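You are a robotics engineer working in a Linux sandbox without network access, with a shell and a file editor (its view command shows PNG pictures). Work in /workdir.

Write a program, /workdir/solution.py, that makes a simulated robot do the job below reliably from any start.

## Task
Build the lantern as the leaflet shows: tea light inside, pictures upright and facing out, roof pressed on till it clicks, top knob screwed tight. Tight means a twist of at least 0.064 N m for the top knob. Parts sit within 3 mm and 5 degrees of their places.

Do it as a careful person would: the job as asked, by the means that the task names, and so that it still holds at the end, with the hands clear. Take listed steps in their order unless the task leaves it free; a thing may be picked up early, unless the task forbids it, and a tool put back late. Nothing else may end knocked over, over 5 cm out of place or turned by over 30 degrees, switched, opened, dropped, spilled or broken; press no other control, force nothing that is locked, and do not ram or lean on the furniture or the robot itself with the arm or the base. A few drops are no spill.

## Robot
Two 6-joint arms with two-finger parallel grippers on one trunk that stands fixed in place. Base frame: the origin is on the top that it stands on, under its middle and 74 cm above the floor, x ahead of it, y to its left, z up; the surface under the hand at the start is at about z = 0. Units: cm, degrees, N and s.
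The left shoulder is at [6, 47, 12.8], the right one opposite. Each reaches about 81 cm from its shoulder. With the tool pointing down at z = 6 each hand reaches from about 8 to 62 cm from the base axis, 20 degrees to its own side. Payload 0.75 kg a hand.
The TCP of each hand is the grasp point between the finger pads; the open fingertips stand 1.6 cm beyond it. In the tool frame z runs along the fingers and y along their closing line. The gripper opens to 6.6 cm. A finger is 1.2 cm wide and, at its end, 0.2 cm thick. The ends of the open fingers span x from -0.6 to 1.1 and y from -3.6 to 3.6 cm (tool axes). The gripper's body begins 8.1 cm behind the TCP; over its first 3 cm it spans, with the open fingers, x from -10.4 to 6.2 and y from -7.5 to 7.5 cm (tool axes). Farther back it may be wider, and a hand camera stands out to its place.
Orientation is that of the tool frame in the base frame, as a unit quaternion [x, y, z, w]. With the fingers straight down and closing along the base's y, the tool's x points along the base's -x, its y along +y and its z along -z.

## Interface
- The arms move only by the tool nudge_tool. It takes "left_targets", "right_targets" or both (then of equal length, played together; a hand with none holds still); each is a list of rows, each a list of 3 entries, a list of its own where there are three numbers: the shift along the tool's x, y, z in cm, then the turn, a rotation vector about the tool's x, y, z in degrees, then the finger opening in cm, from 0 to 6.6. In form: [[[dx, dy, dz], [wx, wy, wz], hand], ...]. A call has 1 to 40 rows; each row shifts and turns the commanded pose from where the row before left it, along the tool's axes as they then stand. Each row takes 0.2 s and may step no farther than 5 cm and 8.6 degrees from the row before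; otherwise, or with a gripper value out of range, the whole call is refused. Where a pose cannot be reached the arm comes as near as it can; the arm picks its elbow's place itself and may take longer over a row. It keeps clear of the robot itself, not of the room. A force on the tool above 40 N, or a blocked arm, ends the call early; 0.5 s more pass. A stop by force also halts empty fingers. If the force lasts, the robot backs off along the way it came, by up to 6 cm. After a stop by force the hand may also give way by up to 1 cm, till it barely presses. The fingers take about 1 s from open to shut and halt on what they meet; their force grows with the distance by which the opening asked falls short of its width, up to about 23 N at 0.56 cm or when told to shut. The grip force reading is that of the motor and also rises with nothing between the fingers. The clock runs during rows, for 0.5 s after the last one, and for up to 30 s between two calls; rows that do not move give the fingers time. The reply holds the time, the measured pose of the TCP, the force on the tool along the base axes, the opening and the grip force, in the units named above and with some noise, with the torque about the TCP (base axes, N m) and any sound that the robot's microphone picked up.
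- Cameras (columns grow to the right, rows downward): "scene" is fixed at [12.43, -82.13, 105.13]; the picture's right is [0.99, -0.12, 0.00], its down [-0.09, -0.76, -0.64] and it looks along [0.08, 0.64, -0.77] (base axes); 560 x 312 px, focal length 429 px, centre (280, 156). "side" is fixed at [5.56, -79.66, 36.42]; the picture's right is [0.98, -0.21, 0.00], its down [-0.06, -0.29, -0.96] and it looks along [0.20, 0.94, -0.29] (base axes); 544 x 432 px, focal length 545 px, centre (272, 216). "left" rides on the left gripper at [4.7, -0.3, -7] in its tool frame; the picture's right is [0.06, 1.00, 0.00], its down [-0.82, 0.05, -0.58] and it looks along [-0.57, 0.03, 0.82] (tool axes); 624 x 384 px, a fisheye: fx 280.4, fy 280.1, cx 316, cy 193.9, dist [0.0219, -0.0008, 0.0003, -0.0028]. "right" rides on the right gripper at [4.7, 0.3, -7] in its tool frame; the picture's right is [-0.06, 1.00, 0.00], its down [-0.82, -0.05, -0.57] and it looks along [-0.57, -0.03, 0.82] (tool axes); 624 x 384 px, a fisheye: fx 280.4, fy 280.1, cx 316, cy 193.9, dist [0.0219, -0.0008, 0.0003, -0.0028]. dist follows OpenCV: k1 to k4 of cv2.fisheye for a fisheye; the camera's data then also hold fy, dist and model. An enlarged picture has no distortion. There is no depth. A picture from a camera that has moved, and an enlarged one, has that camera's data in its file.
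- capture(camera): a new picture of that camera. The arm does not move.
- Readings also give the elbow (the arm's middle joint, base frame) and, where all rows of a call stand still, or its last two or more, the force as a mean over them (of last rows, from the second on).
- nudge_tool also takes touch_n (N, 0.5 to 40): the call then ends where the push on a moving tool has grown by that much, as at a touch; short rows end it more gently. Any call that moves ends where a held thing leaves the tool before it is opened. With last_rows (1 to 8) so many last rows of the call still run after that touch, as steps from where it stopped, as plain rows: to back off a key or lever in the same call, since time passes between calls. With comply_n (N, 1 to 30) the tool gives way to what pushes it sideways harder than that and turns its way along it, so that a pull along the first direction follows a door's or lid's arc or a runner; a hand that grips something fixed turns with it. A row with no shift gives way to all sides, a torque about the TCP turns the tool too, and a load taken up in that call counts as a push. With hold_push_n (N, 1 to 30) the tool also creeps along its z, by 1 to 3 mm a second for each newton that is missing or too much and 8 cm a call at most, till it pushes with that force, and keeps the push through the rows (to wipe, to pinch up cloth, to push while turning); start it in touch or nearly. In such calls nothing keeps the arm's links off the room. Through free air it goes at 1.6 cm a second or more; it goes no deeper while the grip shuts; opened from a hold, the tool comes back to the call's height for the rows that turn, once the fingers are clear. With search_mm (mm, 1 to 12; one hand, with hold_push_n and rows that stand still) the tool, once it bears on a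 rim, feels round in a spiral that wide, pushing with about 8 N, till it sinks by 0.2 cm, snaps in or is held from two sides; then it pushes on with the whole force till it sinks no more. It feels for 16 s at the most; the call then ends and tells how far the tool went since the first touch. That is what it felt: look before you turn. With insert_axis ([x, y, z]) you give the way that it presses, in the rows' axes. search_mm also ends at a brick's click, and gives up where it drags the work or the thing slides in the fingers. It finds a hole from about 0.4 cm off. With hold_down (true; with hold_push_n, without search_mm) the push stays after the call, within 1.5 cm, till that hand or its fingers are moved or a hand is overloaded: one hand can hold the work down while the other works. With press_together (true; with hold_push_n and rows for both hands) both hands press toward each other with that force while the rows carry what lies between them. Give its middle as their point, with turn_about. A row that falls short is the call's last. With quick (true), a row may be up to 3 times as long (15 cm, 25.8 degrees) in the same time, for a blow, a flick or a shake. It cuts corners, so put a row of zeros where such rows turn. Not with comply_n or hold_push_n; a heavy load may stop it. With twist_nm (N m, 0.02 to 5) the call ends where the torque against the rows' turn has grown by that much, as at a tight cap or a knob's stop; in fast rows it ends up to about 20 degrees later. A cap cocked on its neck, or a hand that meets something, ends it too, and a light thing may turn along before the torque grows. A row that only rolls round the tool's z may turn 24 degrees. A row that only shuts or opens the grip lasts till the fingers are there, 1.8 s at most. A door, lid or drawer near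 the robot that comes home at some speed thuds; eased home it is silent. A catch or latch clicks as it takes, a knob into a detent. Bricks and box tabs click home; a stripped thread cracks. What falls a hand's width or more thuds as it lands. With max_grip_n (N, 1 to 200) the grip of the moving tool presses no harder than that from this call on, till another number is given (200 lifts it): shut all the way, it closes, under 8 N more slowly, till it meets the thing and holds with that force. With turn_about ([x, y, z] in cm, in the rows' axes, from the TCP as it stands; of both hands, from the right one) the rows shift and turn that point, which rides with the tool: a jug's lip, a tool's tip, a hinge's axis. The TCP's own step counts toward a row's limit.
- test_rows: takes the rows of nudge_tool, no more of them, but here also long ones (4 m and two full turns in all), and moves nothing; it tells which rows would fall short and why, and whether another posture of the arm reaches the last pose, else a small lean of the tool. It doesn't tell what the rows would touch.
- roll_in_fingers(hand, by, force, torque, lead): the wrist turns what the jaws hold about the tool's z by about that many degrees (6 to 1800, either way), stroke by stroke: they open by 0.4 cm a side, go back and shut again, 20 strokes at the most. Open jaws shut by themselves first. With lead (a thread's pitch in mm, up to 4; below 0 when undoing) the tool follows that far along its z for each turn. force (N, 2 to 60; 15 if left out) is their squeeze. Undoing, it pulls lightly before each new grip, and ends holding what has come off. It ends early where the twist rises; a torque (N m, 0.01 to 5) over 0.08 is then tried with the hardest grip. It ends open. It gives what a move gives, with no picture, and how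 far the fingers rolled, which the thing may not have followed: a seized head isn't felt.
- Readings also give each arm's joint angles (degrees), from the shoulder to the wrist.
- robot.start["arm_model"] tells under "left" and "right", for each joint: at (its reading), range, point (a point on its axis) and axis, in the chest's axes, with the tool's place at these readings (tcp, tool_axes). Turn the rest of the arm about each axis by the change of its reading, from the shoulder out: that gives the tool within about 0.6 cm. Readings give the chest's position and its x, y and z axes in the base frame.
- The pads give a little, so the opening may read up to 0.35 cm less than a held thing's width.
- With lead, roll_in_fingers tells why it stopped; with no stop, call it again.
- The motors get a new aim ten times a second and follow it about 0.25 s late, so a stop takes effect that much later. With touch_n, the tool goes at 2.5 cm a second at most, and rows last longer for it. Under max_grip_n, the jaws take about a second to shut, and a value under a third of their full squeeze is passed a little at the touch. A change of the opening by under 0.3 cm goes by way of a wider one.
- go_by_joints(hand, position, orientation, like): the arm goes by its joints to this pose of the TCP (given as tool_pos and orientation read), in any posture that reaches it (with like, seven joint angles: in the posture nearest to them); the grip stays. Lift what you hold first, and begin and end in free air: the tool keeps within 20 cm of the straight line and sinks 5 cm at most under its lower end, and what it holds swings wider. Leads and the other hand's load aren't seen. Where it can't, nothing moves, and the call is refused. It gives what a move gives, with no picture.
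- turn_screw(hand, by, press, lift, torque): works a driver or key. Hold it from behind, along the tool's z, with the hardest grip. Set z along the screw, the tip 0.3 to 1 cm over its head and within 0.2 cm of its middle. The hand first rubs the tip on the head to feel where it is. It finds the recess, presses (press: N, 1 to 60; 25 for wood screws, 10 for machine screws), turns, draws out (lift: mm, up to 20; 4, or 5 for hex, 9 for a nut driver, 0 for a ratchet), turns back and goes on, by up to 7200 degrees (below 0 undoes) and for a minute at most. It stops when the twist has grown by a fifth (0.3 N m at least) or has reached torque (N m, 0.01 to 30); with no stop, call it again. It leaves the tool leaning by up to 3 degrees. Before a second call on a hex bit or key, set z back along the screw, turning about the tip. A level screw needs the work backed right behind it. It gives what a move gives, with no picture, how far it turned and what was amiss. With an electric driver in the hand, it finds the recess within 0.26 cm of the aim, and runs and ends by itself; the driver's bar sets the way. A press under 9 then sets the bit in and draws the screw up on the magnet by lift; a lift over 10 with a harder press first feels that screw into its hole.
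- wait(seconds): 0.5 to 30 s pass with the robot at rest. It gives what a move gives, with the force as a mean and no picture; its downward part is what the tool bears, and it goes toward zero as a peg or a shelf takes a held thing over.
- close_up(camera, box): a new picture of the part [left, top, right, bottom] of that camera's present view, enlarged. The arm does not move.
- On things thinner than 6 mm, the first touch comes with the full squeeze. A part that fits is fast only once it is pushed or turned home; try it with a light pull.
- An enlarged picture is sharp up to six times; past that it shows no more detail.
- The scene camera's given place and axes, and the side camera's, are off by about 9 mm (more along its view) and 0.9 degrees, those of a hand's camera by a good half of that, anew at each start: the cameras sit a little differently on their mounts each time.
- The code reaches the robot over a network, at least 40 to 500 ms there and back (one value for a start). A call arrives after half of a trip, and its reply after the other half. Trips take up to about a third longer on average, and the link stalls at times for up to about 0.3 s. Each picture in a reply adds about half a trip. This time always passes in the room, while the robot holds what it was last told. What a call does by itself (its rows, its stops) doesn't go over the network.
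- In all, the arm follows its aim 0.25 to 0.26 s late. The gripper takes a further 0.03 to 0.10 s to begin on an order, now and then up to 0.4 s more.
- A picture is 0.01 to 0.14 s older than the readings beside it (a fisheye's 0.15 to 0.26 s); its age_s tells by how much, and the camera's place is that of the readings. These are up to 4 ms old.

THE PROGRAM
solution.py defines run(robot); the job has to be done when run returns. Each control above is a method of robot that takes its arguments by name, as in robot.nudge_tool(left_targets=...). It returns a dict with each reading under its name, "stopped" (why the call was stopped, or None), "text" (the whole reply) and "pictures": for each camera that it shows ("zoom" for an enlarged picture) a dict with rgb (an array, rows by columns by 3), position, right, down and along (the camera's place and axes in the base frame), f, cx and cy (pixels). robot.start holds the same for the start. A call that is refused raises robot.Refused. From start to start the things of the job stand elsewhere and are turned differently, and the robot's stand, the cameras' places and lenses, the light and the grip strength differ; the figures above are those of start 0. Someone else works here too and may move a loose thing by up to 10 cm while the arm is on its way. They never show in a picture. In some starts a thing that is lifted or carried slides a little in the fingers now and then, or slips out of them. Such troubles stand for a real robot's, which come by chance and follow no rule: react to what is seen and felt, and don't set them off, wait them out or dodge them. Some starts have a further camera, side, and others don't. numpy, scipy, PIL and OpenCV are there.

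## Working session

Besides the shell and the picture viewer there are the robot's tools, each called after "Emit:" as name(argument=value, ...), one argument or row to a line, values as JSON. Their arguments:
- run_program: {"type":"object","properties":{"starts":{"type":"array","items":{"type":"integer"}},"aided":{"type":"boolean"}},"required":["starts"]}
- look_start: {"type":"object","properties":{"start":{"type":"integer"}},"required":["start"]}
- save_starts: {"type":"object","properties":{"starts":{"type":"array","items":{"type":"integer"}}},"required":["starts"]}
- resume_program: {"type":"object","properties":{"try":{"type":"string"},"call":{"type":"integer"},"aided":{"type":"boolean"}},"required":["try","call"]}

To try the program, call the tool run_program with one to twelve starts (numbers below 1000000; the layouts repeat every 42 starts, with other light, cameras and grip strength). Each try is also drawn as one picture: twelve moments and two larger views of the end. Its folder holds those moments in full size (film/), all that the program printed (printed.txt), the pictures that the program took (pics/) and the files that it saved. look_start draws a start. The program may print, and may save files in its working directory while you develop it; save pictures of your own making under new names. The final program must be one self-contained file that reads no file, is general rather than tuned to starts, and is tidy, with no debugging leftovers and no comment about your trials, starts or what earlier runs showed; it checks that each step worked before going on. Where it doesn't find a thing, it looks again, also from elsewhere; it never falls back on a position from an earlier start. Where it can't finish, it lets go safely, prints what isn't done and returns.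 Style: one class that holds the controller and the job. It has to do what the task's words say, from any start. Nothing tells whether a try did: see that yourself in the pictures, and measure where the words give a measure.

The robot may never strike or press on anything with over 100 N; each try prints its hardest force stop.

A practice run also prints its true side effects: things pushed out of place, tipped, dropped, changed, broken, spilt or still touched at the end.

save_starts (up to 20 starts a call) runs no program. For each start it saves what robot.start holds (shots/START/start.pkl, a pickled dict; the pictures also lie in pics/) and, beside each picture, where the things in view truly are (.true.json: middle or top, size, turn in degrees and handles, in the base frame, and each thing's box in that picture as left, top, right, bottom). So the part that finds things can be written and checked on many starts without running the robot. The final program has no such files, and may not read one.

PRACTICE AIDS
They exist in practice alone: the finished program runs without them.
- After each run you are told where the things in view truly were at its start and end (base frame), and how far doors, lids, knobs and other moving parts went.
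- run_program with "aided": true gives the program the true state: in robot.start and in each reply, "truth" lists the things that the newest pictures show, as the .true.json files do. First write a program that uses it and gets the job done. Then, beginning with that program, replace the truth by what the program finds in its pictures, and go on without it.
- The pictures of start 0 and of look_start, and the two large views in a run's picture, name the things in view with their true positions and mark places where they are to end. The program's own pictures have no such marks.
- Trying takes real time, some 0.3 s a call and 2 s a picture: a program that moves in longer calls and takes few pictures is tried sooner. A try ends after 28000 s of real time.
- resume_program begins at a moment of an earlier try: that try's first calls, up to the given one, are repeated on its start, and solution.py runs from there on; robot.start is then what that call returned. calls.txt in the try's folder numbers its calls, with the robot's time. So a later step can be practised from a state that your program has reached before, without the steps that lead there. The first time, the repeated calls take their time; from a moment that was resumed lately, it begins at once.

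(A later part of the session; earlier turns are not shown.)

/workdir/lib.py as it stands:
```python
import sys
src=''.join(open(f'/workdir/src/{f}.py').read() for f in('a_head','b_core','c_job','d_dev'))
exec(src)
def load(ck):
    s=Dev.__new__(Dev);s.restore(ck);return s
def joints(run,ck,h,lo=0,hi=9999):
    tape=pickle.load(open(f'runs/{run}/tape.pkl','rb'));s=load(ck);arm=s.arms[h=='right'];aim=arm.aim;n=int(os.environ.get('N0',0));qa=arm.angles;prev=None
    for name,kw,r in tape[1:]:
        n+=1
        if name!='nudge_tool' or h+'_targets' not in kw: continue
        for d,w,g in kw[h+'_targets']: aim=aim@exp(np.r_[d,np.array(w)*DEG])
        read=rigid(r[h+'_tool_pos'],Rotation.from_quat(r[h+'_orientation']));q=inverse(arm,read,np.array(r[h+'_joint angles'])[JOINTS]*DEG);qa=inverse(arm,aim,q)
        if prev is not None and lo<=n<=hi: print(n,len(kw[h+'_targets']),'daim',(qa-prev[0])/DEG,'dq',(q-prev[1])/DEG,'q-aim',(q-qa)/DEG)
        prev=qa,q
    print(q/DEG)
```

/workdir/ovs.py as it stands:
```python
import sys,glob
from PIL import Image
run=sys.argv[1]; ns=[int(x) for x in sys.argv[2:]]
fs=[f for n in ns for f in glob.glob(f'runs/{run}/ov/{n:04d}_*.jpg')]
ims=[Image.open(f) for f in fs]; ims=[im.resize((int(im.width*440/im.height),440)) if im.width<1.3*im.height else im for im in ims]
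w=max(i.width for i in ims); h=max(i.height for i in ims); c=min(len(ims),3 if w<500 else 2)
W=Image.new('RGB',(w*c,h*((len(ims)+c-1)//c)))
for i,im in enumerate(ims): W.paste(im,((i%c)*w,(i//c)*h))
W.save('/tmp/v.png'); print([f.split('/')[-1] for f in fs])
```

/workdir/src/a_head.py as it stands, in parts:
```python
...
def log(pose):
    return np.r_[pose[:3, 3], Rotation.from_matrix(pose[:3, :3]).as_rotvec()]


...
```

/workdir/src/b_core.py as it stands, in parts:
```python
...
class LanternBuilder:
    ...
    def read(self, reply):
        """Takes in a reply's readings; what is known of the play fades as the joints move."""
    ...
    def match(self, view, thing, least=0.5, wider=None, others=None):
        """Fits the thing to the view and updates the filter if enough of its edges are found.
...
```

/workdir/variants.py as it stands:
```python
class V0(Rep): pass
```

```bash
cd /workdir && for s in 30 36 37; do echo "=== $s"; grep -E "catch_thread|caught|stroke|twists|Setback|heard|press_roof" runs/033_start$s/log.txt | cut -c1-330 | tail -16; done
```

```text
=== 30
     twists 2 2 3 -1 3 3 5 2 3 tips [ 0.11 -0.01  5.02] tight False
## [477] stroke knob [ 0.   -0.02  5.12  0.22  0.  ] tips [ 0.   -0.02  5.18] lag [0.05 0.16 0.87]
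     twists 4 5 5 6 0 3 2 5 4 tips [0.04 0.07 4.92] tight False
## [501] stroke knob [-0.02 -0.01  5.03  0.23 -0.  ] tips [-0.   -0.01  5.14] lag [0.07 0.16 0.27]
     twists 6 5 3 -1 2 4 2 4 1 tips [0.03 0.07 4.75] tight False
## [524] stroke knob [-0.02 -0.02  4.94  0.3  -0.06] tips [0.08 0.01 5.07] lag [-0.05  0.1   0.82]
     twists 5 4 2 1 3 3 1 3 6 2 4 4 4 3 3 3 4 3 2 3 2 3 4 4 6 8 3 3 5 6 4 4 6 5 tips [-0.03  0.01  4.85] tight False
## [571] stroke knob [-0.01 -0.02  4.85  0.32 -0.02] tips [ 0.02 -0.07  5.17] lag [0.02 0.17 0.58]
     twists 2 1 6 1 3 6 4 4 3 8 5 1 3 3 7 5 3 7 3 1 2 5 6 8 4 2 1 -2 1 4 1 1 2 5 tips [0.03 0.01 4.62] tight False
## [621] stroke knob [-0.01 -0.02  4.74  0.26  0.03] tips [-0.02 -0.05  5.07] lag [0.15 0.18 0.73]
     twists 5 6 5 7 4 5 3 2 6 5 3 3 1 3 3 -1 3 1 0 3 5 6 3 2 9 7 4 2 6 4 9 5 9 5 11 8 8 12 10 9 13 12 14 10 17 tips [ 0.1  -0.04  4.72] tight False
## [681] stroke knob [ 0.   -0.03  4.67  0.03 -0.04] tips [ 0.06 -0.06  5.02] lag [0.09 0.23 1.87]
  [687] nudge_tool: None heard: pop
     twists 13 14 10 17 35 tips [0.01 0.03 5.06] tight True
## [688] press_roof
  [700] nudge_tool: None heard: snap
=== 36
## [444] stroke knob [-0.01 -0.03  5.32  0.11  0.  ] tips [-0.   -0.03  5.19] lag [-0.08 -0.26 -0.03]
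     twists 2 4 5 3 4 0 0 0 5 tips [ 0.06 -0.13  5.03] tight False
## [466] stroke knob [-0.   -0.02  5.21 -0.02 -0.07] tips [ 0.06 -0.03  5.08] lag [-0.03 -0.03  0.81]
     twists 2 7 6 5 5 5 4 1 6 tips [0.07 0.01 4.94] tight False
## [487] stroke knob [-0.01 -0.02  5.12  0.08 -0.13] tips [ 0.01 -0.05  5.2 ] lag [ 0.02 -0.09  0.79]
     twists 2 5 6 3 3 0 4 6 2 tips [0.02 0.05 5.09] tight False
## [509] stroke knob [-0.01 -0.02  5.04  0.05 -0.09] tips [-0.07  0.02  4.91] lag [ 0.03 -0.16  0.28]
     twists 4 2 3 3 1 7 2 2 2 tips [-0.01 -0.02  4.74] tight False
## [530] stroke knob [-0.01 -0.01  4.93  0.14 -0.14] tips [ 0.03 -0.08  5.22] lag [-0.08 -0.06  1.07]
     twists 4 6 3 -1 2 -1 3 5 5 1 3 7 1 6 1 1 0 5 5 1 2 6 0 3 5 1 6 4 5 6 5 8 5 3 tips [-0.01  0.06  5.15] tight False
## [578] stroke knob [-0.02 -0.01  4.86  0.02 -0.13] tips [0.07 0.06 5.17] lag [ 0.12 -0.14  0.36]
     twists 0 3 2 3 0 1 0 3 4 1 -1 5 2 5 5 3 5 3 6 2 6 3 3 4 5 5 2 3 3 3 0 6 6 4 tips [0.06 0.06 4.75] tight False
## [627] stroke knob [-0.01 -0.03  4.78  0.12 -0.13] tips [ 0.   -0.01  5.19] lag [ 0.04 -0.09  0.51]
     twists 2 5 3 -2 -1 7 2 3 0 3 0 5 4 5 2 2 4 5 3 7 6 0 3 2 4 5 3 1 3 -2 8 8 14 12 16 14 tips [ 0.04 -0.03  4.87] tight False
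## [678] stroke knob [-0.   -0.03  4.68  0.15 -0.15] tips [0.02 0.01 5.17] lag [0.19 0.04 0.85]
     twists 11 11 17 22 tips [0.02 0.05 5.09] tight True
=== 37
## [404] stroke knob [-0.   -0.04  5.28 -0.13 -0.14] tips [0.08 0.05 5.2 ] lag [ 0.03 -0.03  1.29]
     twists 4 7 1 2 5 2 4 3 3 tips [0.01 0.02 5.32] tight False
## [426] stroke knob [ 0.   -0.05  5.2  -0.15  0.01] tips [-0.   -0.01  5.1 ] lag [ 0.06 -0.04  0.4 ]
     twists -2 4 3 2 3 -1 8 1 3 tips [-0.08  0.04  5.08] tight False
## [449] stroke knob [-0.   -0.05  5.12 -0.23  0.11] tips [ 0.01 -0.02  5.12] lag [-0.02  0.05  0.22]
     twists 1 1 0 3 4 2 0 7 1 tips [-0.03  0.09  4.97] tight False
## [470] stroke knob [-0.   -0.04  5.04 -0.17  0.08] tips [-0.06 -0.02  4.96] lag [0.08 0.06 0.64]
     twists 5 7 6 3 4 0 1 2 0 tips [-0.03  0.03  4.75] tight False
## [491] stroke knob [-0.   -0.04  4.94 -0.13 -0.07] tips [ 0.05 -0.06  5.08] lag [-0.05 -0.09  0.44]
     twists 1 1 6 5 4 1 4 1 4 5 4 4 3 5 4 3 2 1 -2 2 2 1 4 5 3 4 3 3 2 4 2 5 2 2 tips [-0.06  0.08  4.96] tight False
## [539] stroke knob [-0.   -0.03  4.86 -0.02 -0.22] tips [ 0.05 -0.    4.93] lag [ 0.12 -0.04  0.68]
     twists 3 4 3 0 2 6 4 0 3 0 6 3 6 1 1 2 7 1 4 2 3 2 0 2 2 1 1 3 0 2 4 3 5 2 tips [-0.    0.06  4.84] tight False
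## [586] stroke knob [ 0.   -0.03  4.76 -0.11 -0.24] tips [0.07 0.06 5.09] lag [ 0.21 -0.08  1.13]
     twists -1 1 2 4 1 7 6 4 3 6 5 2 6 2 6 6 7 2 3 4 3 5 2 3 5 3 2 7 1 2 7 8 15 14 11 17 tips [-0.05 -0.05  5.  ] tight False
## [634] stroke knob [-0.01 -0.04  4.67 -0.09 -0.24] tips [0.05 0.03 5.14] lag [ 0.2  -0.01  0.99]
     twists 15 13 12 9 20 tips [ 0.02 -0.01  5.1 ] tight True
```

```bash
cd /workdir && cat an11.py; sed -n '/## \[526\] stroke/,$p' runs/033_start31/log.txt | cut -c1-230 | head -50
```

```text
import pickle,sys
run=sys.argv[1]; lo,hi=int(sys.argv[2]),int(sys.argv[3]); names=sys.argv[4:]
tape=pickle.load(open(f'runs/{run}/tape.pkl','rb')); last=None
for n,(name,kw,r) in enumerate(tape):
    if not lo<=n<=hi: continue
    cur=[(x['name'].split()[-1],x['centre'],x['yaw'],x['tilt']) for x in r.get('truth') or [] if any(k in x['name'] for k in names)]
    if cur and cur!=last: print(n,*cur); last=cur
## [526] stroke knob [-0.01 -0.03  5.02 -0.08 -0.24] tips [-0.01 -0.03  5.24] lag [-0.15 -0.19  0.07]
     twists 2 2 7 4 3 5 0 -1 0 tips [ 0.02 -0.07  5.05] tight False
   TRUE top knob [24.5, -5.0, 15.7] yaw -64.0 tilt 0
   m[539] r f569 frame     ok sup 1.00 n 15 chi 0 [ 0.02  0.09  0.05  0.14 -0.08  0.16]
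   m[539] r f569 roof      ok sup 0.99 n 139 chi 3 [ 0.01 -0.08 -0.12  0.05  0.04 -0.31]
   m[539] r f569 top knob  ok sup 0.81 n 203 chi 0 [ 0.02 -0.07 -0.03  0.25  0.12  0.  ]
   m[540] l f806 frame     ok sup 0.62 n 194 chi 0 [ 0.02  0.04  0.03  0.51 -0.09 -0.46]
   m[540] l f806 roof      ok sup 0.83 n 203 chi 3 [-0.01 -0.02  0.01 -0.01 -0.04 -0.13]
   m[540] l f806 top knob  ok sup 0.68 n 206 chi 0 [-0.07  0.05 -0.03 -0.34  0.5   0.  ]
   W[540] top knob True [ 0.04  0.02  0.44  0.25 -0.07 90.45] hand [-0.16 -0.08  1.73] [  0.12   0.03 -57.3 ]
   m[542] r f629 frame     ok sup 0.88 n 19 chi 2 [ 0.05 -0.2  -0.71 -0.65  0.14  0.1 ]
   m[542] r f629 roof      NO sup 0.96 n 149 chi 68 [ 0.08  0.06  0.57 -0.   -0.14 -0.24]
   WIDE top knob
   m[542] r f629 top knob  ok sup 0.85 n 193 chi 4 [-0.06 -0.02  0.67  0.56  0.4  -0.  ]
   m[543] l f783 frame     ok sup 0.63 n 197 chi 1 [ 0.04  0.06  0.07  0.81 -0.35 -0.42]
   m[543] l f783 roof      ok sup 0.82 n 219 chi 3 [-0.01 -0.01  0.01 -0.01 -0.05 -0.12]
   WIDE top knob
   m[543] l f783 top knob  ok sup 0.83 n 159 chi 4 [-0.14  0.29 -0.48  0.99  0.89  0.  ]
   W[543] top knob True [-0.23 -0.19  0.6   0.5   2.14 90.49] hand [ 0.44 -0.09  2.59] [ -1.28   0.81 -57.28]
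    st[544] -0.54 off [ 0.16  0.12  5.88 -0.34 -0.79 -0.21] lag [ 0.01 -0.34  0.07] F [0.5, 2.2, 2.9] 3.98
    st[545] -0.41 off [ 0.11  0.12  5.29 -0.12 -0.15 -0.09] lag [ 0.03 -0.33  0.24] F [-1.6, -2.6, 0.6] 3.98
    st[546] -0.20 off [ 0.08 -0.05  5.2  -0.1  -0.25 -0.09] lag [-0.06 -0.36  0.12] F [1.6, 2.3, 3.5] 3.98
## [546] stroke knob [ 0.28 -0.19  5.08  1.96 -1.96] tips [ 0.08 -0.05  5.2 ] lag [-0.06 -0.36  0.12]
     twists 7 16 15 16 18 17 19 20 17 tips [-0.06 -0.12  4.74] tight True
   TRUE top knob [24.6, -4.9, 15.7] yaw -130.0 tilt 0
    st[558]  1.00 off [-0.03 -0.18  0.53 -0.67  0.17 -1.14] lag [-0.03 -0.08  0.52] F [-4.0, -7.9, -3.8] 3.95
    st[559]  5.00 off [ 0.01 -0.03  5.25 -0.44  0.19 -0.98] lag [-0.05 -0.13  0.78] F [-2.8, -5.8, -4.8] 3.95
== checkpoint s9 call 559 clock 911.4
   TRUE electric tea light [24.5, -5.0, 3.8] yaw -9.0 tilt 0
   TRUE picture panel [20.7, -4.9, 5.8] yaw -90.0 tilt 0
   TRUE picture panel [24.6, -1.1, 5.8] yaw -180.0 tilt 0
   TRUE picture panel [24.6, -8.7, 5.8] yaw 0.0 tilt 0
   TRUE picture panel [28.4, -4.9, 5.8] yaw 90.0 tilt 0
   TRUE lantern roof [24.6, -4.9, 11.9] yaw 90.0 tilt 0
   TRUE top knob [24.6, -4.9, 15.7] yaw -130.0 tilt 0
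   TRUE lantern frame [24.6, -4.9, 5.1] yaw -90.0 tilt 0
The lantern is built.
    frame [24.71 -5.2   0.04 -0.35  0.07 -0.76] [0.12 0.11 0.05]
    rack [29.81 14.93  0.02 -0.01 -0.03 -0.05] [0.11 0.09 0.02]
    rack [ 29.81 -25.12   0.01  -0.05   0.06  -0.03] [0.12 0.09 0.02]
    panel [24.83 -1.28  1.76  0.06  0.04 89.99] [0.12 0.13 0.06] 1.0 -1
    panel [ 21.    -5.11   1.76   0.09  -0.02 179.98] [0.13 0.12 0.06] 1.0 -1
    panel [28.65 -5.11  1.75  0.02  0.06 -0.05] [0.13 0.12 0.06] 1.0 -1
    panel [ 24.82  -8.94   1.76  -0.04   0.06 -90.02] [0.11 0.13 0.06] 2.0 -1
    tea light [ 24.81  -5.1    1.76  -0.04   0.06 -90.04] [0.11 0.13 0.06]
    roof [24.69 -5.16  9.27 -0.32  0.31 89.17] [0.1  0.11 0.05]
    top knob [ 24.88  -4.85  14.34   1.75  -0.26 -69.22] [0.11 0.12 0.07]
    leaflet [ 41.25 -18.5    0.     0.     0.     3.  ] [1.   1.   0.02]
    left [-0.16  0.42 -0.24  0.16 -0.43 -0.11] [ 0.   -0.03 -0.24  0.07  0.17 -0.  ] [-0.   -0.   -0.02  0.02  0.02 -0.01] [ 4.6  -0.34 -6.05]
    right [ 0.25 -0.28  0.   -0.65 -0.37  1.08] [ 0.    0.26 -0.13  0.06  0.07  0.  ] [ 0. -0. -0.  0.  0.  0.] [ 5.2   0.27 -7.51]
```

```bash
cd /workdir && sed -n '/## \[422\] stroke/,$p' runs/033_start19/log.txt | cut -c1-230 | head -40; cat > an22.py <<'E'
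import sys,pickle,numpy as np
np.set_printoptions(suppress=True,linewidth=220,precision=2)
t=pickle.load(open(sys.argv[1]+'/tape.pkl','rb')); a=sys.argv[4]
for i in range(int(sys.argv[2]),min(len(t),int(sys.argv[3]))):
    n,kw,r=t[i]
    if n!='nudge_tool' or a+'_targets' not in kw: continue
    rows=kw[a+'_targets']; s=np.sum([x[0] for x in rows],0); w=np.sum([x[1] for x in rows],0)
    print(i,'cmd',s,w,rows[-1][2],'pos',np.array(r[a+'_tool_pos']),'F',r[a+'_wrist_force'],'T',r[a+'_wrist_torque'],'op',r[a+'_opening'],r[a+'_finger_force'],'j',r[a+'_joint angles'][4:])
E
python3 an22.py runs/033_start19 420 461 left | cut -c1-230;python3 an22.py runs/033_start19 420 461 right | cut -c1-230
```

```text
## [422] stroke knob [-0.01 -0.01  5.18  0.    0.46] tips [ 0.07 -0.05  5.23] lag [-0.13 -0.11  0.72]
     twists 8 7 12 1 5 7 8 8 10 3 5 -1 tips [ 0.08 -0.06  5.1 ] tight False
   TRUE top knob [19.5, 10.0, 15.9] yaw 5.0 tilt 0
   m[438] l f595 frame     ok sup 0.99 n 18 chi 0 [ 0.08 -0.14  0.03 -0.22 -0.06  0.21]
   m[438] l f595 roof      ok sup 0.97 n 164 chi 2 [ 0.01  0.02 -0.05 -0.07  0.01 -0.15]
   m[438] l f595 top knob  ok sup 0.61 n 198 chi 0 [ 0.03 -0.06 -0.07 -0.58 -0.08 -0.  ]
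   m[439] r f762 frame     ok sup 0.79 n 231 chi 0 [-0.01  0.02  0.   -0.16  0.2  -0.  ]
   m[439] r f762 roof      ok sup 0.97 n 202 chi 3 [-0.01  0.02  0.01 -0.01 -0.02  0.14]
   m[439] r f762 top knob  ok sup 0.88 n 74 chi 1 [-0.    0.02 -0.02  0.05  0.05 -0.  ]
   W[439] top knob True [-0.05 -0.01  0.65 -0.07  0.08 90.25] hand [-0.09 -0.05  1.73] [  0.74   0.13 -57.29]
   m[441] l f603 frame     ok sup 1.00 n 17 chi 6 [ 0.46 -0.07 -0.75  0.5  -0.44  0.13]
   m[441] l f603 roof      NO sup 0.89 n 151 chi 28 [-0.3   0.12  0.72 -0.37  0.09  0.08]
   WIDE top knob
   m[441] l f603 top knob  ok sup 0.68 n 202 chi 5 [ 0.3   0.02  0.77  0.08 -0.21 -0.  ]
   m[442] r f741 frame     ok sup 0.77 n 232 chi 0 [ 0.    0.02 -0.03 -0.    0.16  0.03]
   m[442] r f741 roof      ok sup 0.93 n 223 chi 2 [-0.    0.02  0.01 -0.02 -0.02  0.12]
   WIDE top knob
   m[442] r f741 top knob  ok sup 0.71 n 226 chi 4 [-0.25  0.02 -0.6  -0.95  0.35 -0.  ]
   W[442] top knob True [-0.06 -0.01  0.66 -0.83 -0.46 90.25] hand [ 0.16 -0.21  2.54] [  0.91   0.48 -57.29]
    st[443] -0.53 off [-0.04 -0.02  6.12 -0.86  0.2   0.82] lag [-0.14 -0.18  0.37] F [1.3, -0.5, 3.4] 3.97
    st[444] -0.55 off [-0.06 -0.    5.61 -0.94  0.11  0.61] lag [-0.1  -0.21  0.3 ] F [-0.6, 1.4, 3.5] 3.97
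    st[445] -0.25 off [ 0.01  0.    5.3  -0.4  -0.1   0.37] lag [-0.13 -0.21  0.36] F [-2.3, 3.7, 1.3] 3.97
    st[446] -0.20 off [ 0.05 -0.    5.19 -0.17 -0.23  0.22] lag [-0.17 -0.21  0.26] F [-1.7, 2.2, 1.2] 3.97
## [446] stroke knob [-0.01 -0.01  5.1  -0.47 -0.73] tips [ 0.05 -0.    5.19] lag [-0.17 -0.21  0.26]
     twists 6 14 15 8 11 8 22 28 tips [0.39 0.01 4.75] tight True
   TRUE top knob [19.5, 9.4, 16.0] yaw -90.0 tilt 2
    st[457]  1.00 off [-0.13  0.04  0.5   0.51  0.1  -0.15] lag [-0.21 -0.39  0.76] F [-1.7, 6.0, -2.6] 3.99
    st[458]  5.00 off [-0.17 -0.23  4.69  1.16  0.28 -0.18] lag [-0.08 -0.14  1.58] F [0.8, -1.6, -5.0] 3.99
== checkpoint s9 call 458 clock 831.8
   TRUE electric tea light [19.5, 10.1, 3.8] yaw -149.0 tilt 0
   TRUE picture panel [19.5, 13.9, 5.8] yaw -180.0 tilt 0
   TRUE picture panel [23.3, 10.0, 5.8] yaw 90.0 tilt 0
   TRUE picture panel [19.5, 6.3, 5.8] yaw 0.0 tilt 0
   TRUE picture panel [15.7, 10.0, 5.8] yaw -90.0 tilt 0
   TRUE lantern roof [19.5, 10.0, 11.9] yaw -180.0 tilt 0
   TRUE top knob [19.5, 10.0, 15.9] yaw -90.0 tilt 0
   TRUE lantern frame [19.5, 10.0, 5.1] yaw -90.0 tilt 0
The lantern is built.
    frame [18.99  9.76 -0.03 -0.08  0.12 -0.05] [0.12 0.09 0.02]
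    rack [24.   29.76  0.01  0.07 -0.02 -0.06] [0.12 0.09 0.02]
420 cmd [-0.02  0.    0.36] [0.2  0.22 0.05] 4 pos [19.46  9.11 16.83] F [1.1, -2.2, 1.8] T [0.29, 0.01, 0.0] op 3.95 0.1 j [-2.0, 79.4, 135.4]
421 cmd [-0.02  0.02  0.37] [0.02 0.02 0.03] 4 pos [19.51  9.05 16.52] F [1.9, -5.5, 3.2] T [0.26, 0.15, 0.06] op 3.95 0.1 j [-2.0, 78.4, 135.4]
422 cmd [-0.07  0.07  0.2 ] [-0.08 -0.11  0.05] 4 pos [19.53  9.15 16.24] F [2.4, -7.1, 2.8] T [0.27, 0.15, 0.02] op 3.95 0.0 j [-2.0, 77.9, 135.4]
423 cmd [0 0 0] [0 0 0] 0.0 pos [19.5   9.16 16.21] F [1.6, -6.7, 3.5] T [0.25, 0.03, -0.01] op 2.45 33.3 j [-2.0, 77.8, 135.4]
424 cmd [-0.    0.    0.02] [-0. -0. 30.] 0.0 pos [19.49  9.16 16.21] F [2.0, -4.4, 1.2] T [-0.09, 0.03, 0.08] op 2.45 33.3 j [-2.0, 77.7, 105.8]
425 cmd [0.   0.   0.02] [ 0.  0. 30.] 0.0 pos [19.48  9.16 16.21] F [1.0, -2.6, 1.0] T [-0.02, 0.04, 0.07] op 2.45 32.6 j [-2.0, 77.7, 75.6]
426 cmd [0.   0.   0.02] [ 0.  0. 30.] 0.0 pos [19.45  9.16 16.2 ] F [1.6, -5.5, 3.9] T [0.14, 0.12, 0.12] op 2.45 33.2 j [-2.0, 77.6, 45.6]
427 cmd [0. 0. 0.] [0.  0.  1.5] 0.0 pos [19.44  9.18 16.2 ] F [-1.6, 3.1, 0.2] T [-0.38, -0.2, 0.0] op 2.45 33.2 j [-2.0, 77.7, 44.1]
428 cmd [0. 0. 0.] [0.  0.  1.5] 0.0 pos [19.43  9.18 16.2 ] F [0.4, -3.4, 1.8] T [-0.15, 0.2, 0.04] op 2.45 32.6 j [-2.0, 77.6, 43.0]
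429 cmd [0. 0. 0.] [-0.  -0.   1.5] 0.0 pos [19.44  9.2  16.2 ] F [-0.4, -1.2, -0.9] T [-0.08, 0.13, 0.06] op 2.45 33.2 j [-2.0, 77.6, 41.3]
430 cmd [0.   0.   0.02] [-0.  0. 30.] 0.0 pos [19.45  9.2  16.19] F [-0.1, -1.7, 0.4] T [-0.06, 0.15, 0.07] op 2.45 33.3 j [-2.0, 77.5, 10.9]
431 cmd [ 0.   -0.    0.02] [-0.  0. 30.] 0.0 pos [19.46  9.21 16.17] F [1.0, -1.7, -1.2] T [0.16, 0.21, 0.08] op 2.45 32.9 j [-2.0, 77.6, -18.7]
432 cmd [ 0.   -0.    0.02] [ 0.  0. 30.] 0.0 pos [19.47  9.21 16.16] F [1.3, -2.7, 2.5] T [0.11, 0.27, 0.1] op 2.45 32.7 j [-2.0, 77.5, -48.8]
433 cmd [ 0.   -0.    0.02] [-0. -0. 30.] 0.0 pos [19.5   9.22 16.14] F [1.0, -1.6, 0.5] T [0.09, 0.27, 0.03] op 2.45 32.8 j [-2.0, 77.4, -79.0]
434 cmd [-0.   -0.    0.02] [-0. -0. 30.] 0.0 pos [19.51  9.2  16.13] F [0.1, 0.2, 0.9] T [0.04, -0.1, 0.05] op 2.45 33.6 j [-2.0, 77.3, -109.0]
435 cmd [-0.   -0.    0.02] [ 0.  -0.  26.1] 0.0 pos [19.5   9.2  16.12] F [0.3, 0.8, -0.8] T [-0.01, -0.05, -0.01] op 2.45 33.5 j [-2.0, 77.3, -135.0]
436 cmd [0 0 0] [0 0 0] 4 pos [19.5   9.22 16.12] F [1.3, -3.5, 1.5] T [0.22, 0.12, 0.04] op 3.97 0.0 j [-2.0, 77.3, -135.4]
437 cmd [ 0.01  0.01 -0.4 ] [   0.      0.   -135.19] 4 pos [19.5   9.33 16.27] F [-0.5, 0.6, -1.6] T [-0.15, 0.06, -0.01] op 3.97 0.0 j [-2.0, 78.0, -0.3]
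440 cmd [-0.02 -0.   -0.4 ] [  -0.      0.   -135.38] 4 pos [19.53  9.31 16.63] F [-0.5, 0.4, -0.6] T [0.16, 0.02, -0.01] op 3.97 0.1 j [-2.0, 78.7, 134.7]
443 cmd [ 0.09 -0.09  0.54] [ 0.15 -0.18  0.28] 4 pos [19.6   9.08 16.68] F [1.3, -0.5, 3.4] T [0.27, 0.14, -0.03] op 3.97 0.1 j [-2.0, 78.1, 135.1]
444 cmd [-0.01  0.03  0.55] [-0.05 -0.16  0.21] 4 pos [19.56  9.11 16.19] F [-0.6, 1.4, 3.5] T [0.14, 0.14, 0.03] op 3.97 0.0 j [-2.1, 77.0, 134.8]
445 cmd [-0.   -0.03  0.25] [-0.19 -0.53  0.38] 4 pos [19.62  9.1  15.88] F [-2.3, 3.7, 1.3] T [-0.05, 0.11, 0.08] op 3.97 0.1 j [-2.4, 77.0, 134.9]
446 cmd [0.01 0.01 0.2 ] [-0.16 -0.19  0.23] 4 pos [19.66  9.09 15.78] F [-1.7, 2.2, 1.2] T [-0.06, 0.1, 0.04] op 3.97 0.0 j [-2.6, 77.0, 134.8]
447 cmd [0 0 0] [0 0 0] 0.0 pos [19.51  9.17 15.63] F [-2.3, 5.2, 0.5] T [0.08, 0.0, -0.01] op 2.45 33.4 j [-2.5, 77.5, 134.5]
448 cmd [0.   0.   0.02] [-0. -0. 30.] 0.0 pos [19.56  9.13 15.64] F [-1.3, 3.8, 1.0] T [-0.14, -0.02, 0.05] op 2.45 32.6 j [-2.5, 77.4, 105.1]
449 cmd [0.   0.   0.02] [-0. -0. 30.] 0.0 pos [19.51  9.06 15.63] F [-2.9, 1.0, 1.1] T [-0.14, -0.05, 0.13] op 2.45 33.3 j [-2.5, 77.3, 75.4]
450 cmd [0. 0. 0.] [-0.  -0.   1.5] 0.0 pos [19.49  9.05 15.62] F [-0.2, -2.3, 6.2] T [0.19, -0.07, 0.16] op 2.45 33.0 j [-2.5, 77.3, 73.8]
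451 cmd [0. 0. 0.] [-0.   0.   1.5] 0.0 pos [19.49  9.05 15.62] F [-0.9, -2.2, 7.0] T [0.25, -0.02, 0.09] op 2.45 32.5 j [-2.4, 77.3, 72.3]
452 cmd [0. 0. 0.] [ 0.  -0.   1.5] 0.0 pos [19.49  9.06 15.62] F [-0.3, -1.7, 6.7] T [0.21, 0.0, 0.12] op 2.45 33.2 j [-2.4, 77.2, 70.7]
453 cmd [0. 0. 0.] [ 0.  -0.   1.5] 0.0 pos [19.49  9.06 15.62] F [-2.8, 2.7, 3.1] T [-0.01, -0.12, 0.08] op 2.45 33.2 j [-2.3, 77.2, 69.1]
454 cmd [0.   0.   0.02] [-0. -0. 30.] 0.0 pos [19.47  9.04 15.62] F [-1.2, -0.6, 4.6] T [-0.04, -0.01, 0.22] op 2.45 33.0 j [-2.2, 77.2, 40.2]
455 cmd [ 0. -0.  0.] [ 0.  -0.   1.5] 0.0 pos [19.47  9.04 15.62] F [-2.5, 3.6, 2.1] T [-0.27, 0.04, 0.27] op 2.45 33.0 j [-2.2, 77.2, 38.7]
456 cmd [0 0 0] [0 0 0] 4 pos [19.83  9.24 15.71] F [-1.0, 6.4, 3.2] T [-0.21, 0.15, -0.03] op 3.92 0.0 j [-2.5, 77.4, 37.0]
457 cmd [-0.04  0.01 -1.  ] [-0.01 -0.01 -0.06] 4 pos [19.7   9.28 16.21] F [-1.7, 6.0, -2.6] T [-0.26, -0.1, -0.07] op 3.99 0.1 j [-2.6, 79.0, 37.0]
458 cmd [-0.27  0.09 -5.  ] [ 0.18 -0.24 -0.41] 4 pos [19.66  9.04 20.4 ] F [0.8, -1.6, -5.0] T [-0.29, -0.06, -0.02] op 3.99 0.1 j [-2.6, 87.7, 37.0]
459 cmd [10.98 27.92 -5.8 ] [ 0.17  2.73 -9.34] 4 pos [24.18 38.04 28.  ] F [3.6, -2.4, 2.5] T [-0.01, -0.24, 0.0] op 3.99 0.1 j [-0.5, 101.4, 1.6]
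460 cmd [ 16.76 -37.34  -6.28] [13.65 43.94 28.17] 6.6 pos [ 24.28 -37.94  28.42] F [5.2, 3.5, 3.4] T [0.05, -0.26, -0.01] op 6.56 0.0 j [-0.6, 102.0, 1.7]
```

```bash
cd /workdir && cat > an23.py <<'E'
import sys,re,glob,numpy as np,collections
D=collections.defaultdict(list)
for d in sys.argv[1:]:
    ph='survey'
    for l in open(d+'/log.txt'):
        m=re.match(r'## \[\d+\] grasp (tea light|panel|roof|top knob)',l)
        if m: ph=m.group(1)
        m=re.match(r'\s+m\[(\d+)\] (\w) f(\d+) (.{9}) (ok|NO) sup ([\d.]+) n (\d+) chi (\d+) \[(.*)\]',l)
        if m:
            n=int(m.group(7)); t=np.array(m.group(9).split(),float); b=0 if n<25 else 1 if n<50 else 2 if n<100 else 3
            D[m.group(4).strip(),ph,b].append((m.group(5)=='ok',np.linalg.norm(t[:3]),float(m.group(6)),int(m.group(8))))
for k in sorted(D):
    a=np.array(D[k],float); ok=a[:,0]>0
    if k[2]<3 or k[0] in('frame','roof'): print(k[0],k[1],['<25','<50','<100','>=100'][k[2]],len(a),'ok',int(ok.sum()),'shift med %.2f max %.2f'%(np.median(a[ok,1]),a[ok,1].max()) if ok.any() else '','sup %.2f'%np.median(a[:,2]))
E
python3 an23.py runs/033_*; grep -h -B1 "tight True" runs/03[123]_*/log.txt | grep stroke | awk '{print $0}' | sed -E 's/.*knob \[ *([^ ]+) +([^ ]+) +([^ ]+).*/\3/' | sort | uniq -c | tr '\n' ' '
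```

```text
fingers panel <50 1 ok 1 shift med 0.01 max 0.01 sup 0.94
fingers roof <50 1 ok 1 shift med 0.04 max 0.04 sup 0.92
fingers survey <50 80 ok 80 shift med 0.00 max 1.28 sup 0.95
fingers tea light <50 4 ok 4 shift med 0.01 max 0.02 sup 0.92
fingers top knob <50 2 ok 2 shift med 0.01 max 0.02 sup 0.88
frame panel >=100 259 ok 256 shift med 0.07 max 0.64 sup 0.75
frame roof <25 15 ok 15 shift med 0.09 max 0.19 sup 1.00
frame roof >=100 27 ok 26 shift med 0.12 max 0.46 sup 0.80
frame survey <25 3 ok 3 shift med 0.16 max 0.42 sup 0.96
frame survey <50 5 ok 5 shift med 0.29 max 1.84 sup 0.97
frame survey <100 5 ok 5 shift med 0.34 max 0.43 sup 0.96
frame survey >=100 58 ok 58 shift med 0.41 max 2.77 sup 0.91
frame tea light >=100 68 ok 68 shift med 0.12 max 1.32 sup 0.78
frame top knob <25 128 ok 128 shift med 0.09 max 0.88 sup 1.00
frame top knob <50 10 ok 10 shift med 0.15 max 0.29 sup 0.82
frame top knob >=100 142 ok 142 shift med 0.05 max 0.63 sup 0.82
panel panel <25 21 ok 21 shift med 0.03 max 0.31 sup 0.99
panel panel <50 193 ok 193 shift med 0.04 max 1.69 sup 0.97
panel panel <100 140 ok 140 shift med 0.04 max 0.52 sup 0.94
panel survey <25 8 ok 7 shift med 0.06 max 0.09 sup 0.94
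panel survey <50 94 ok 89 shift med 0.05 max 0.23 sup 0.93
panel survey <100 107 ok 107 shift med 0.05 max 0.78 sup 0.91
panel tea light <50 4 ok 4 shift med 0.10 max 0.11 sup 0.90
panel tea light <100 4 ok 4 shift med 0.05 max 0.06 sup 0.80
rack panel <25 1 ok 1 shift med 0.14 max 0.14 sup 0.93
rack panel <50 32 ok 32 shift med 0.08 max 0.35 sup 0.95
rack panel <100 13 ok 13 shift med 0.22 max 0.40 sup 0.94
rack roof <25 1 ok 1 shift med 0.03 max 0.03 sup 0.87
rack roof <50 4 ok 4 shift med 0.12 max 0.18 sup 0.96
rack roof <100 3 ok 3 shift med 0.05 max 0.14 sup 0.76
rack survey <25 1 ok 1 shift med 0.10 max 0.10 sup 0.91
rack survey <50 19 ok 17 shift med 0.05 max 0.19 sup 0.89
rack survey <100 22 ok 21 shift med 0.18 max 2.50 sup 0.72
rack tea light <25 3 ok 1 shift med 0.18 max 0.18 sup 0.34
rack tea light <50 3 ok 3 shift med 0.46 max 0.64 sup 0.81
rack tea light <100 17 ok 13 shift med 0.09 max 0.81 sup 0.77
rack top knob <25 1 ok 1 shift med 0.09 max 0.09 sup 0.97
rack top knob <50 3 ok 3 shift med 0.10 max 0.42 sup 0.98
rack top knob <100 23 ok 22 shift med 0.22 max 0.81 sup 0.76
roof panel >=100 1 ok 1 shift med 0.77 max 0.77 sup 0.93
roof roof <100 5 ok 5 shift med 0.03 max 0.43 sup 1.00
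roof roof >=100 71 ok 71 shift med 0.07 max 1.55 sup 0.98
roof survey >=100 6 ok 6 shift med 0.57 max 0.95 sup 0.94
roof tea light >=100 1 ok 1 shift med 0.70 max 0.70 sup 0.89
roof top knob <100 2 ok 2 shift med 0.08 max 0.13 sup 0.99
roof top knob >=100 278 ok 274 shift med 0.05 max 0.44 sup 0.96
tea light tea light <25 4 ok 4 shift med 0.24 max 0.42 sup 0.91
tea light tea light <50 3 ok 3 shift med 0.10 max 0.12 sup 0.91
tea light tea light <100 19 ok 18 shift med 0.13 max 1.47 sup 0.73
top knob survey <50 1 ok 0  sup 0.43
top knob top knob <25 11 ok 11 shift med 0.05 max 0.11 sup 0.94
top knob top knob <50 29 ok 29 shift med 0.06 max 0.12 sup 0.92
top knob top knob <100 10 ok 10 shift med 0.05 max 0.10 sup 0.88
      2 4.64       1 4.65       5 4.66       7 4.67       3 4.68       2 4.7       1 4.71       2 4.72       1 4.74       1 4.75       1 4.77       1 5.08       1 5.1 
```

```bash
cd /workdir && grep -n -B14 "^Setback" runs/033_start31/log.txt | grep -vE "File|\^\^|    (self|raise|try|def|return|except)" | cut -c1-200; python3 ovs.py 033_start31 542 543 && python3 -c "
from PIL import Image; print(Image.open('/tmp/v.png').size)"
```

```text
474-       print(f'## [{s.robot.n}] line_up'); super().line_up(arm, seat)
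477-       seen = self.watch(arm, thing)
479-       ok = super().watch(arm, thing); print(f'   W[{s.robot.n}]', thing.name, ok, tw(inv(s.frame.pose @ thing.goal) @ thing.pose), 'hand', tw(inv(arm.pose) @ thing.pose)[:3], (inv(arm.pose) @ thi
482-   RuntimeError: the frame can't be seen in its place
483-   
484:Setback: the frame can't be seen in its place
['0542_right.jpg', '0543_left.jpg']
(880, 440)
```

View /tmp/v.png

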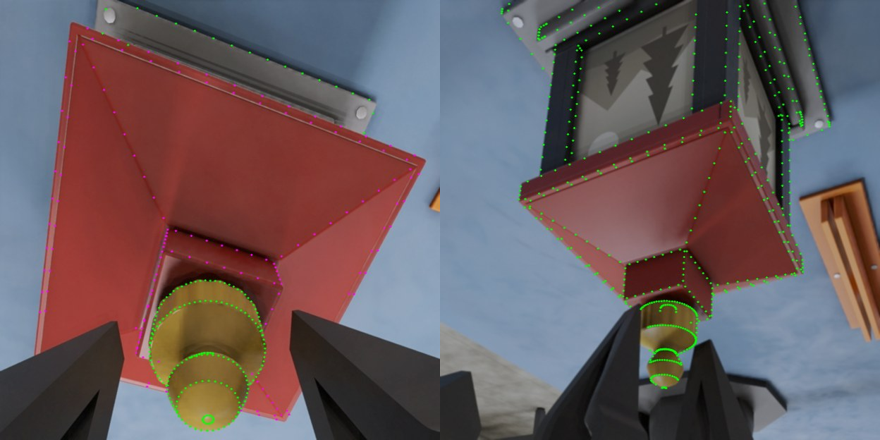

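```bash
cd /workdir && sed -n '440,500p' runs/033_start31/log.txt | grep -E "m\[|W\[|##|Setback|WIDE" | cut -c1-200; cat ovs.py; cat t_est.py | head -70
```

```text
   m[284] l f483 roof      ok sup 0.95 n 183 chi 0 [-0.2  -0.05 -0.06 -0.17  0.21  0.34]
   m[289] l f372 roof      ok sup 0.94 n 173 chi 0 [-0.06 -0.01  0.03 -0.    0.11  0.13]
   m[294] l f371 roof      ok sup 0.95 n 174 chi 1 [-0.05 -0.02 -0.01  0.24 -0.02  0.03]
   WIDE roof
   m[304] l f644 roof      ok sup 0.77 n 101 chi 8 [  1.46   0.13  -0.49   1.14 -13.12   0.2 ]
   m[305] r f568 frame     ok sup 0.83 n 448 chi 0 [ 0.14  0.24  0.16  0.2  -0.1   0.18]
   WIDE roof
   m[305] r f568 roof      ok sup 0.86 n 194 chi 4 [-0.03  0.05  0.71  0.16 -9.73 -0.19]
   W[305] roof True [  1.43   0.02   3.67   1.03 -23.43   0.07] hand [-1.86  0.15  4.46] [ 31.88  -1.49 -47.58]
## [305] line_up
   m[307] l f638 roof      ok sup 0.98 n 85 chi 3 [-0.21 -0.06  0.37 -0.09  1.19 -0.11]
   m[308] r f634 frame     NO sup 0.54 n 375 chi 10 [-0.04 -0.04 -0.1   2.78  1.45  0.28]
   m[308] r f634 roof      ok sup 0.81 n 192 chi 0 [-0.    0.04  0.06 -0.31  0.16  0.22]
       print(f'## [{s.robot.n}] line_up'); super().line_up(arm, seat)
       ok = super().watch(arm, thing); print(f'   W[{s.robot.n}]', thing.name, ok, tw(inv(s.frame.pose @ thing.goal) @ thing.pose), 'hand', tw(inv(arm.pose) @ thing.pose)[:3], (inv(arm.pose) @ thing.p
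Setback: the frame can't be seen in its place
   m[313] r f280 fingers   ok sup 0.92 n 48 chi 0 [-0.02 -0.    0.04 -0.06 -0.02  0.  ]
   m[313] r f280 frame     ok sup 0.87 n 488 chi 0 [-0.03 -0.11 -0.04 -0.2   0.16 -0.23]
   m[313] r f280 rack      ok sup 0.87 n 24 chi 0 [-0.02  0.   -0.02 -0.08  0.    0.09]
import sys,glob
from PIL import Image
run=sys.argv[1]; ns=[int(x) for x in sys.argv[2:]]
fs=[f for n in ns for f in glob.glob(f'runs/{run}/ov/{n:04d}_*.jpg')]
ims=[Image.open(f) for f in fs]; ims=[im.resize((int(im.width*440/im.height),440)) if im.width<1.3*im.height else im for im in ims]
w=max(i.width for i in ims); h=max(i.height for i in ims); c=min(len(ims),3 if w<500 else 2)
W=Image.new('RGB',(w*c,h*((len(ims)+c-1)//c)))
for i,im in enumerate(ims): W.paste(im,((i%c)*w,(i//c)*h))
W.save('/tmp/v.png'); print([f.split('/')[-1] for f in fs])
"""Replays the estimator on taped runs (events from log.txt) to compare variants."""
exec(open('lib.py').read())
import glob,json,sys,io,contextlib
from PIL import Image
def pic(f):
    d=json.load(open(f)); d['rgb']=np.array(Image.open(f[:-5]+'.png').convert('RGB')); return d
class Fake:
    Refused=KeyError
    def __init__(s,run):
        s.tape=pickle.load(open(f'runs/{run}/tape.pkl','rb')); s.n=0
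        files=[f for f in sorted(glob.glob(f'runs/{run}/pics/*.json'),key=lambda f:int(os.path.basename(f).split('_')[0])) if 'true' not in f and '/000_' not in f]
        s.files={n:f for n,f in zip([n for n,t in enumerate(s.tape) if t[0] in('capture','close_up')],files)}
    def shot(s,**kw):
        s.n+=1; name,k,r=s.tape[s.n]; assert k['camera']==kw['camera'],(s.n,k,kw); r=dict(r); r['pictures']={'zoom' if name=='close_up' else k['camera']:pic(s.files[s.n])}; return r
    capture=close_up=shot
class Rep(Dev):
    def match(s,view,thing,*a,**k):
        ok=LanternBuilder.match(s,view,thing,*a,**k); s.note(view,thing,ok); return ok
    def note(s,view,thing,ok):
        t,c,sup=LAST['out']; chi=t@np.linalg.solve(LAST['prior'],t)
        if sup>0: s.rows.append((s.robot.n,s.stage,view.arm is s.worker,thing.name,ok,sup,chi))
        if sup>0: print(f'   m[{s.robot.n}] {view.arm.name[0]} {thing.name:9s} {"ok" if ok else "NO"} sup {sup:.2f} chi {chi:.0f}',np.r_[t[:3],t[3:]/DEG])
    def upto(s,n):
        rob=s.robot
        while rob.n<n:
            rob.n+=1; name,kw,r=rob.tape[rob.n]
            if name!='nudge_tool': continue
            arm=s.arms['right_targets' in kw]; g=kw[arm.name+'_targets'][-1][2]
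            if arm.load and g>0:
                if arm.load is s.knob: raise StopIteration
                pose,thing=arm.load.pose,s.drop(arm); s.put(thing,pose,doubt(0.15,0.15,0.2,1.5,1.5,1.5),s.frame)
            s.read(r); arm.grip=g
            if g==0 and s.taking and s.taking[0] is arm:
                thing=s.taking[1]; s.taking=None; arm.load,thing.holder=thing,arm; held=inv(arm.pose)@thing.pose
                s.put(thing,arm.pose@shift(y=-held[1,3])@held,doubt(0.1,0.1,0.1,1.5,1.5,1.5))
    def seated(s,thing):
        thing.seat=thing.goal; s.put(thing,s.frame.pose@thing.seat,doubt(0.06,0.06,0.04,0.3,0.3,0.3),s.frame)
def replay(run,cls,verbose=False):
    s=cls.__new__(cls); s.restore(f'runs/{run}/ck_s1.pkl'); s.robot=rob=Fake(run); s.rows=[]; s.errs=[]; s.taking=None; s.worker=None; s.stage=1
    if hasattr(s,'prepare'): s.prepare()
    L=open(f'runs/{run}/log.txt').read().split('== checkpoint s1 call ')[1].split('\n'); rob.n=int(L[0].split()[0]); thing=None; leaving=False
    with contextlib.redirect_stdout(sys.stdout if verbose else io.StringIO()):
      try:
        for l in L[1:]:
            if l.startswith(('Setback','   Traceback')) and not os.environ.get('ON') or 'set_down' in l and l.startswith('##') or 'catch_thread' in l: break
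            m=re.match(r'## \[(\d+)\] grasp (.*) (left|right) at \[(.*?)\]',l)
            if m:
                s.upto(int(m[1])); v=np.array(m[4].split(),float); T=exp(np.r_[v[:3],v[3:]*DEG]); arm=s.worker=s.arms[m[3]=='right']
                c=[t for t in s.known() if t.name==m[2]]
                if not c: break
                thing=min(c,key=lambda t:norm((t.pose-T)[:3,3]))
                R=inv(thing.pose)@T; s.spin(thing,np.arctan2(R[1,0],R[0,0])/DEG if thing.model is not PANEL else 0); s.taking=arm,thing
                nxt=f'runs/{run}/ck_s{s.stage+1}.pkl'
                if not os.path.exists(nxt): break
                thing.goal=getattr(pickle.load(open(nxt,'rb'))['things'][-11:][[t is thing for t in s.things].index(True)],'goal',None)
                if thing.goal is None: break
            m=re.match(r'   m\[(\d+)\] (\w) f(\d+)',l)
            if m and int(m[1])>rob.n:
                n=int(m[1]); arm=s.arms[m[2]=='r']
                if rob.tape[n][0]=='capture': s.upto(n-1); s.take_stock(arm)
                elif s.taking and s.taking[0] is arm and all(t[1].get(arm.name+'_targets',[[0,0,1]])[-1][2]>0 for t in rob.tape[rob.n+1:n]):
                    s.upto(n-1); view=s.look(arm,apply(thing.pose,thing.model.corners))
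                    for rack in s.racks: s.match(view,rack)
                    s.loosen(thing,doubt(0.1,0.1,0,0,0,0.5)); s.match(view,thing,0.45,doubt(1,1,0,0,0,8))
            m=re.match(r'   W\[(\d+)\]',l)
            if m:
                n=int(m[1]); s.upto(n-2)
                try: s.watch(s.worker,thing)
                except RuntimeError as e: s.errs.append((n,s.stage,'unframed',9,9,9,9)); continue
                tr=rob.tape[n][2].get('truth') or []; fr=[t for t in tr if 'frame' in t['name']]
```

```bash
cd /workdir && cat > an24.py <<'E'
import sys,re,numpy as np
for d in sys.argv[1:]:
    L=open(d+'/log.txt').read().split('\n'); S=[]
    for i,l in enumerate(L):
        m=re.match(r'## \[\d+\] stroke knob \[(.*?)\]',l)
        if m:
            z=float(m.group(1).split()[2])-4.5
            j=next((k for k in range(i+1,min(i+6,len(L))) if 'twists' in L[k]),None)
            if j is None: continue
            t=re.search(r'yaw (-?[\d.]+)',L[j+1])
            tw=[int(x) for x in L[j].split('twists')[1].split('tips')[0].split()]
            S.append((z,float(t.group(1)) if t else np.nan,tw))
    if len(S)<3: continue
    y=[s[1] for s in S]; turns=[(a-b)%360 for a,b in zip(y,y[1:])]
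    left=[sum(turns[k:])/360*0.24 for k in range(len(turns))]
    print(d[5:],'est-true',np.round([S[k+1][0]-left[k] for k in range(len(turns))],2),'last',sum((s[2] for s in S),[])[-12:])
E
python3 an24.py runs/03[123]_* | cut -c1-170; grep -l crack runs/*/log.txt
```

```text
031_start14 est-true [-0.47 -0.39 -0.3  -0.21 -0.1  -0.02  0.07  0.14] last [3, 5, 4, 1, 3, 4, 6, 5, 5, 15, 17, 16]
031_start16 est-true [-0.48 -0.38 -0.3  -0.21 -0.11 -0.03  0.07] last [6, 3, 2, 4, 1, 2, 6, 3, 9, 13, 14, 17]
031_start19 est-true [-0.49 -0.4  -0.31 -0.23 -0.13 -0.04  0.06  0.14] last [4, 5, 6, 2, 6, 4, 6, 5, 17, 4, 15, 36]
031_start20 est-true [-0.5  -0.4  -0.32 -0.2  -0.11 -0.03  0.08  0.17] last [4, 6, 1, 9, 12, 10, 12, 17, 7, 17, 15, 19]
031_start21 est-true [-0.47 -0.4  -0.31 -0.33 -0.14 -0.04  0.06] last [3, 3, 4, 5, 3, 7, 7, 8, 14, 15, 16, 16]
031_start22 est-true [-0.47 -0.4  -0.31 -0.21 -0.12 -0.04  0.06  0.17] last [6, 2, 7, 4, 5, 2, 4, 9, 13, 10, 14, 28]
031_start23 est-true [-0.45 -0.35 -0.26 -0.17 -0.08  0.01  0.1   0.18] last [3, 4, 6, 5, 3, 10, 9, 14, 10, 12, 13, 29]
031_start25 est-true [-0.49 -0.39 -0.3  -0.22 -0.12 -0.05  0.07  0.16] last [6, 0, 6, 3, 6, 11, 13, 13, 12, 16, 13, 30]
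031_start4 est-true [-0.48 -0.39 -0.3  -0.21 -0.11 -0.01  0.07  0.17] last [3, 4, 3, 4, 3, 3, 7, 12, 10, 15, 12, 17]
031_start6 est-true [-0.49 -0.42 -0.33 -0.24 -0.15 -0.06  0.04] last [3, 7, 4, 3, 3, -1, 4, 3, 10, 13, 16, 15]
031_start7 est-true [-0.46 -0.38 -0.29 -0.21 -0.11 -0.02  0.07  0.18] last [0, 2, 7, 4, 2, 12, 12, 11, 11, 15, 12, 24]
032_start19 est-true [-0.4  -0.3  -0.21 -0.12 -0.03  0.04  0.12] last [11, 7, 8, 11, 12, 15, 13, 18, 15, 17, 17, 24]
032_start24 est-true [-0.37 -0.29 -0.17 -0.09 -0.    0.08  0.16] last [11, 10, 12, 9, 13, 9, 18, 15, 16, 12, 13, 15]
032_start27 est-true [-0.4  -0.29 -0.21 -0.11 -0.03  0.09  0.17] last [1, 6, 1, 1, 3, 8, 7, 17, 14, 15, 15, 29]
032_start28 est-true [-0.39 -0.29 -0.22 -0.12 -0.03  0.08  0.16] last [4, 8, 15, 13, 13, 13, 12, 13, 12, 16, 11, 29]
032_start29 est-true [-0.39 -0.3  -0.2  -0.1  -0.02  0.06  0.14] last [5, 4, 8, 14, 13, 11, 13, 13, 14, 16, 16, 17]
032_start30 est-true [-0.39 -0.28 -0.21 -0.12 -0.04  0.06  0.15] last [4, 13, 12, 11, 14, 12, 15, 13, 16, 16, 14, 16]
032_start32 est-true [-0.4  -0.31 -0.2  -0.12 -0.04  0.06  0.16] last [8, 17, 15, 14, 12, 11, 15, 11, 15, 13, 15, 22]
032_start33 est-true [-0.37 -0.27 -0.19 -0.09 -0.    0.11  0.2 ] last [2, 3, 8, 8, 11, 11, 15, 15, 12, 12, 16, 18]
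032_start34 est-true [-0.38 -0.29 -0.2  -0.11 -0.01  0.05  0.17] last [9, 11, 13, 10, 15, 14, 19, 13, 12, 14, 16, 22]
032_start35 est-true [-0.37 -0.27 -0.18 -0.1  -0.01  0.09  0.18] last [11, 11, 10, 15, 15, 11, 14, 19, 12, 13, 16, 15]
033_start19 est-true [0.44 0.54] last [10, 3, 5, -1, 6, 14, 15, 8, 11, 8, 22, 28]
033_start26 est-true [-0.38 -0.29 -0.21 -0.09 -0.09  0.06  0.16] last [5, 5, 8, 11, 10, 15, 18, 15, 13, 14, 16, 21]
033_start30 est-true [-0.37 -0.28 -0.19 -0.1  -0.01  0.06  0.17] last [10, 9, 13, 12, 14, 10, 17, 13, 14, 10, 17, 35]
033_start31 est-true [0.12 0.21 0.3  0.54] last [0, -1, 0, 7, 16, 15, 16, 18, 17, 19, 20, 17]
033_start36 est-true [-0.37 -0.28 -0.18 -0.11 -0.    0.1   0.18] last [3, -2, 8, 8, 14, 12, 16, 14, 11, 11, 17, 22]
033_start37 est-true [-0.38 -0.28 -0.18 -0.1  -0.    0.08  0.17] last [2, 7, 8, 15, 14, 11, 17, 15, 13, 12, 9, 20]
033_start38 est-true [-0.39 -0.29 -0.19 -0.11 -0.03  0.06  0.17] last [7, 5, 13, 14, 15, 15, 17, 14, 14, 14, 19, 23]
033_start39 est-true [-0.39 -0.28 -0.19 -0.11 -0.    0.08  0.17] last [1, 1, 6, 11, 11, 11, 12, 9, 16, 16, 14, 27]
```

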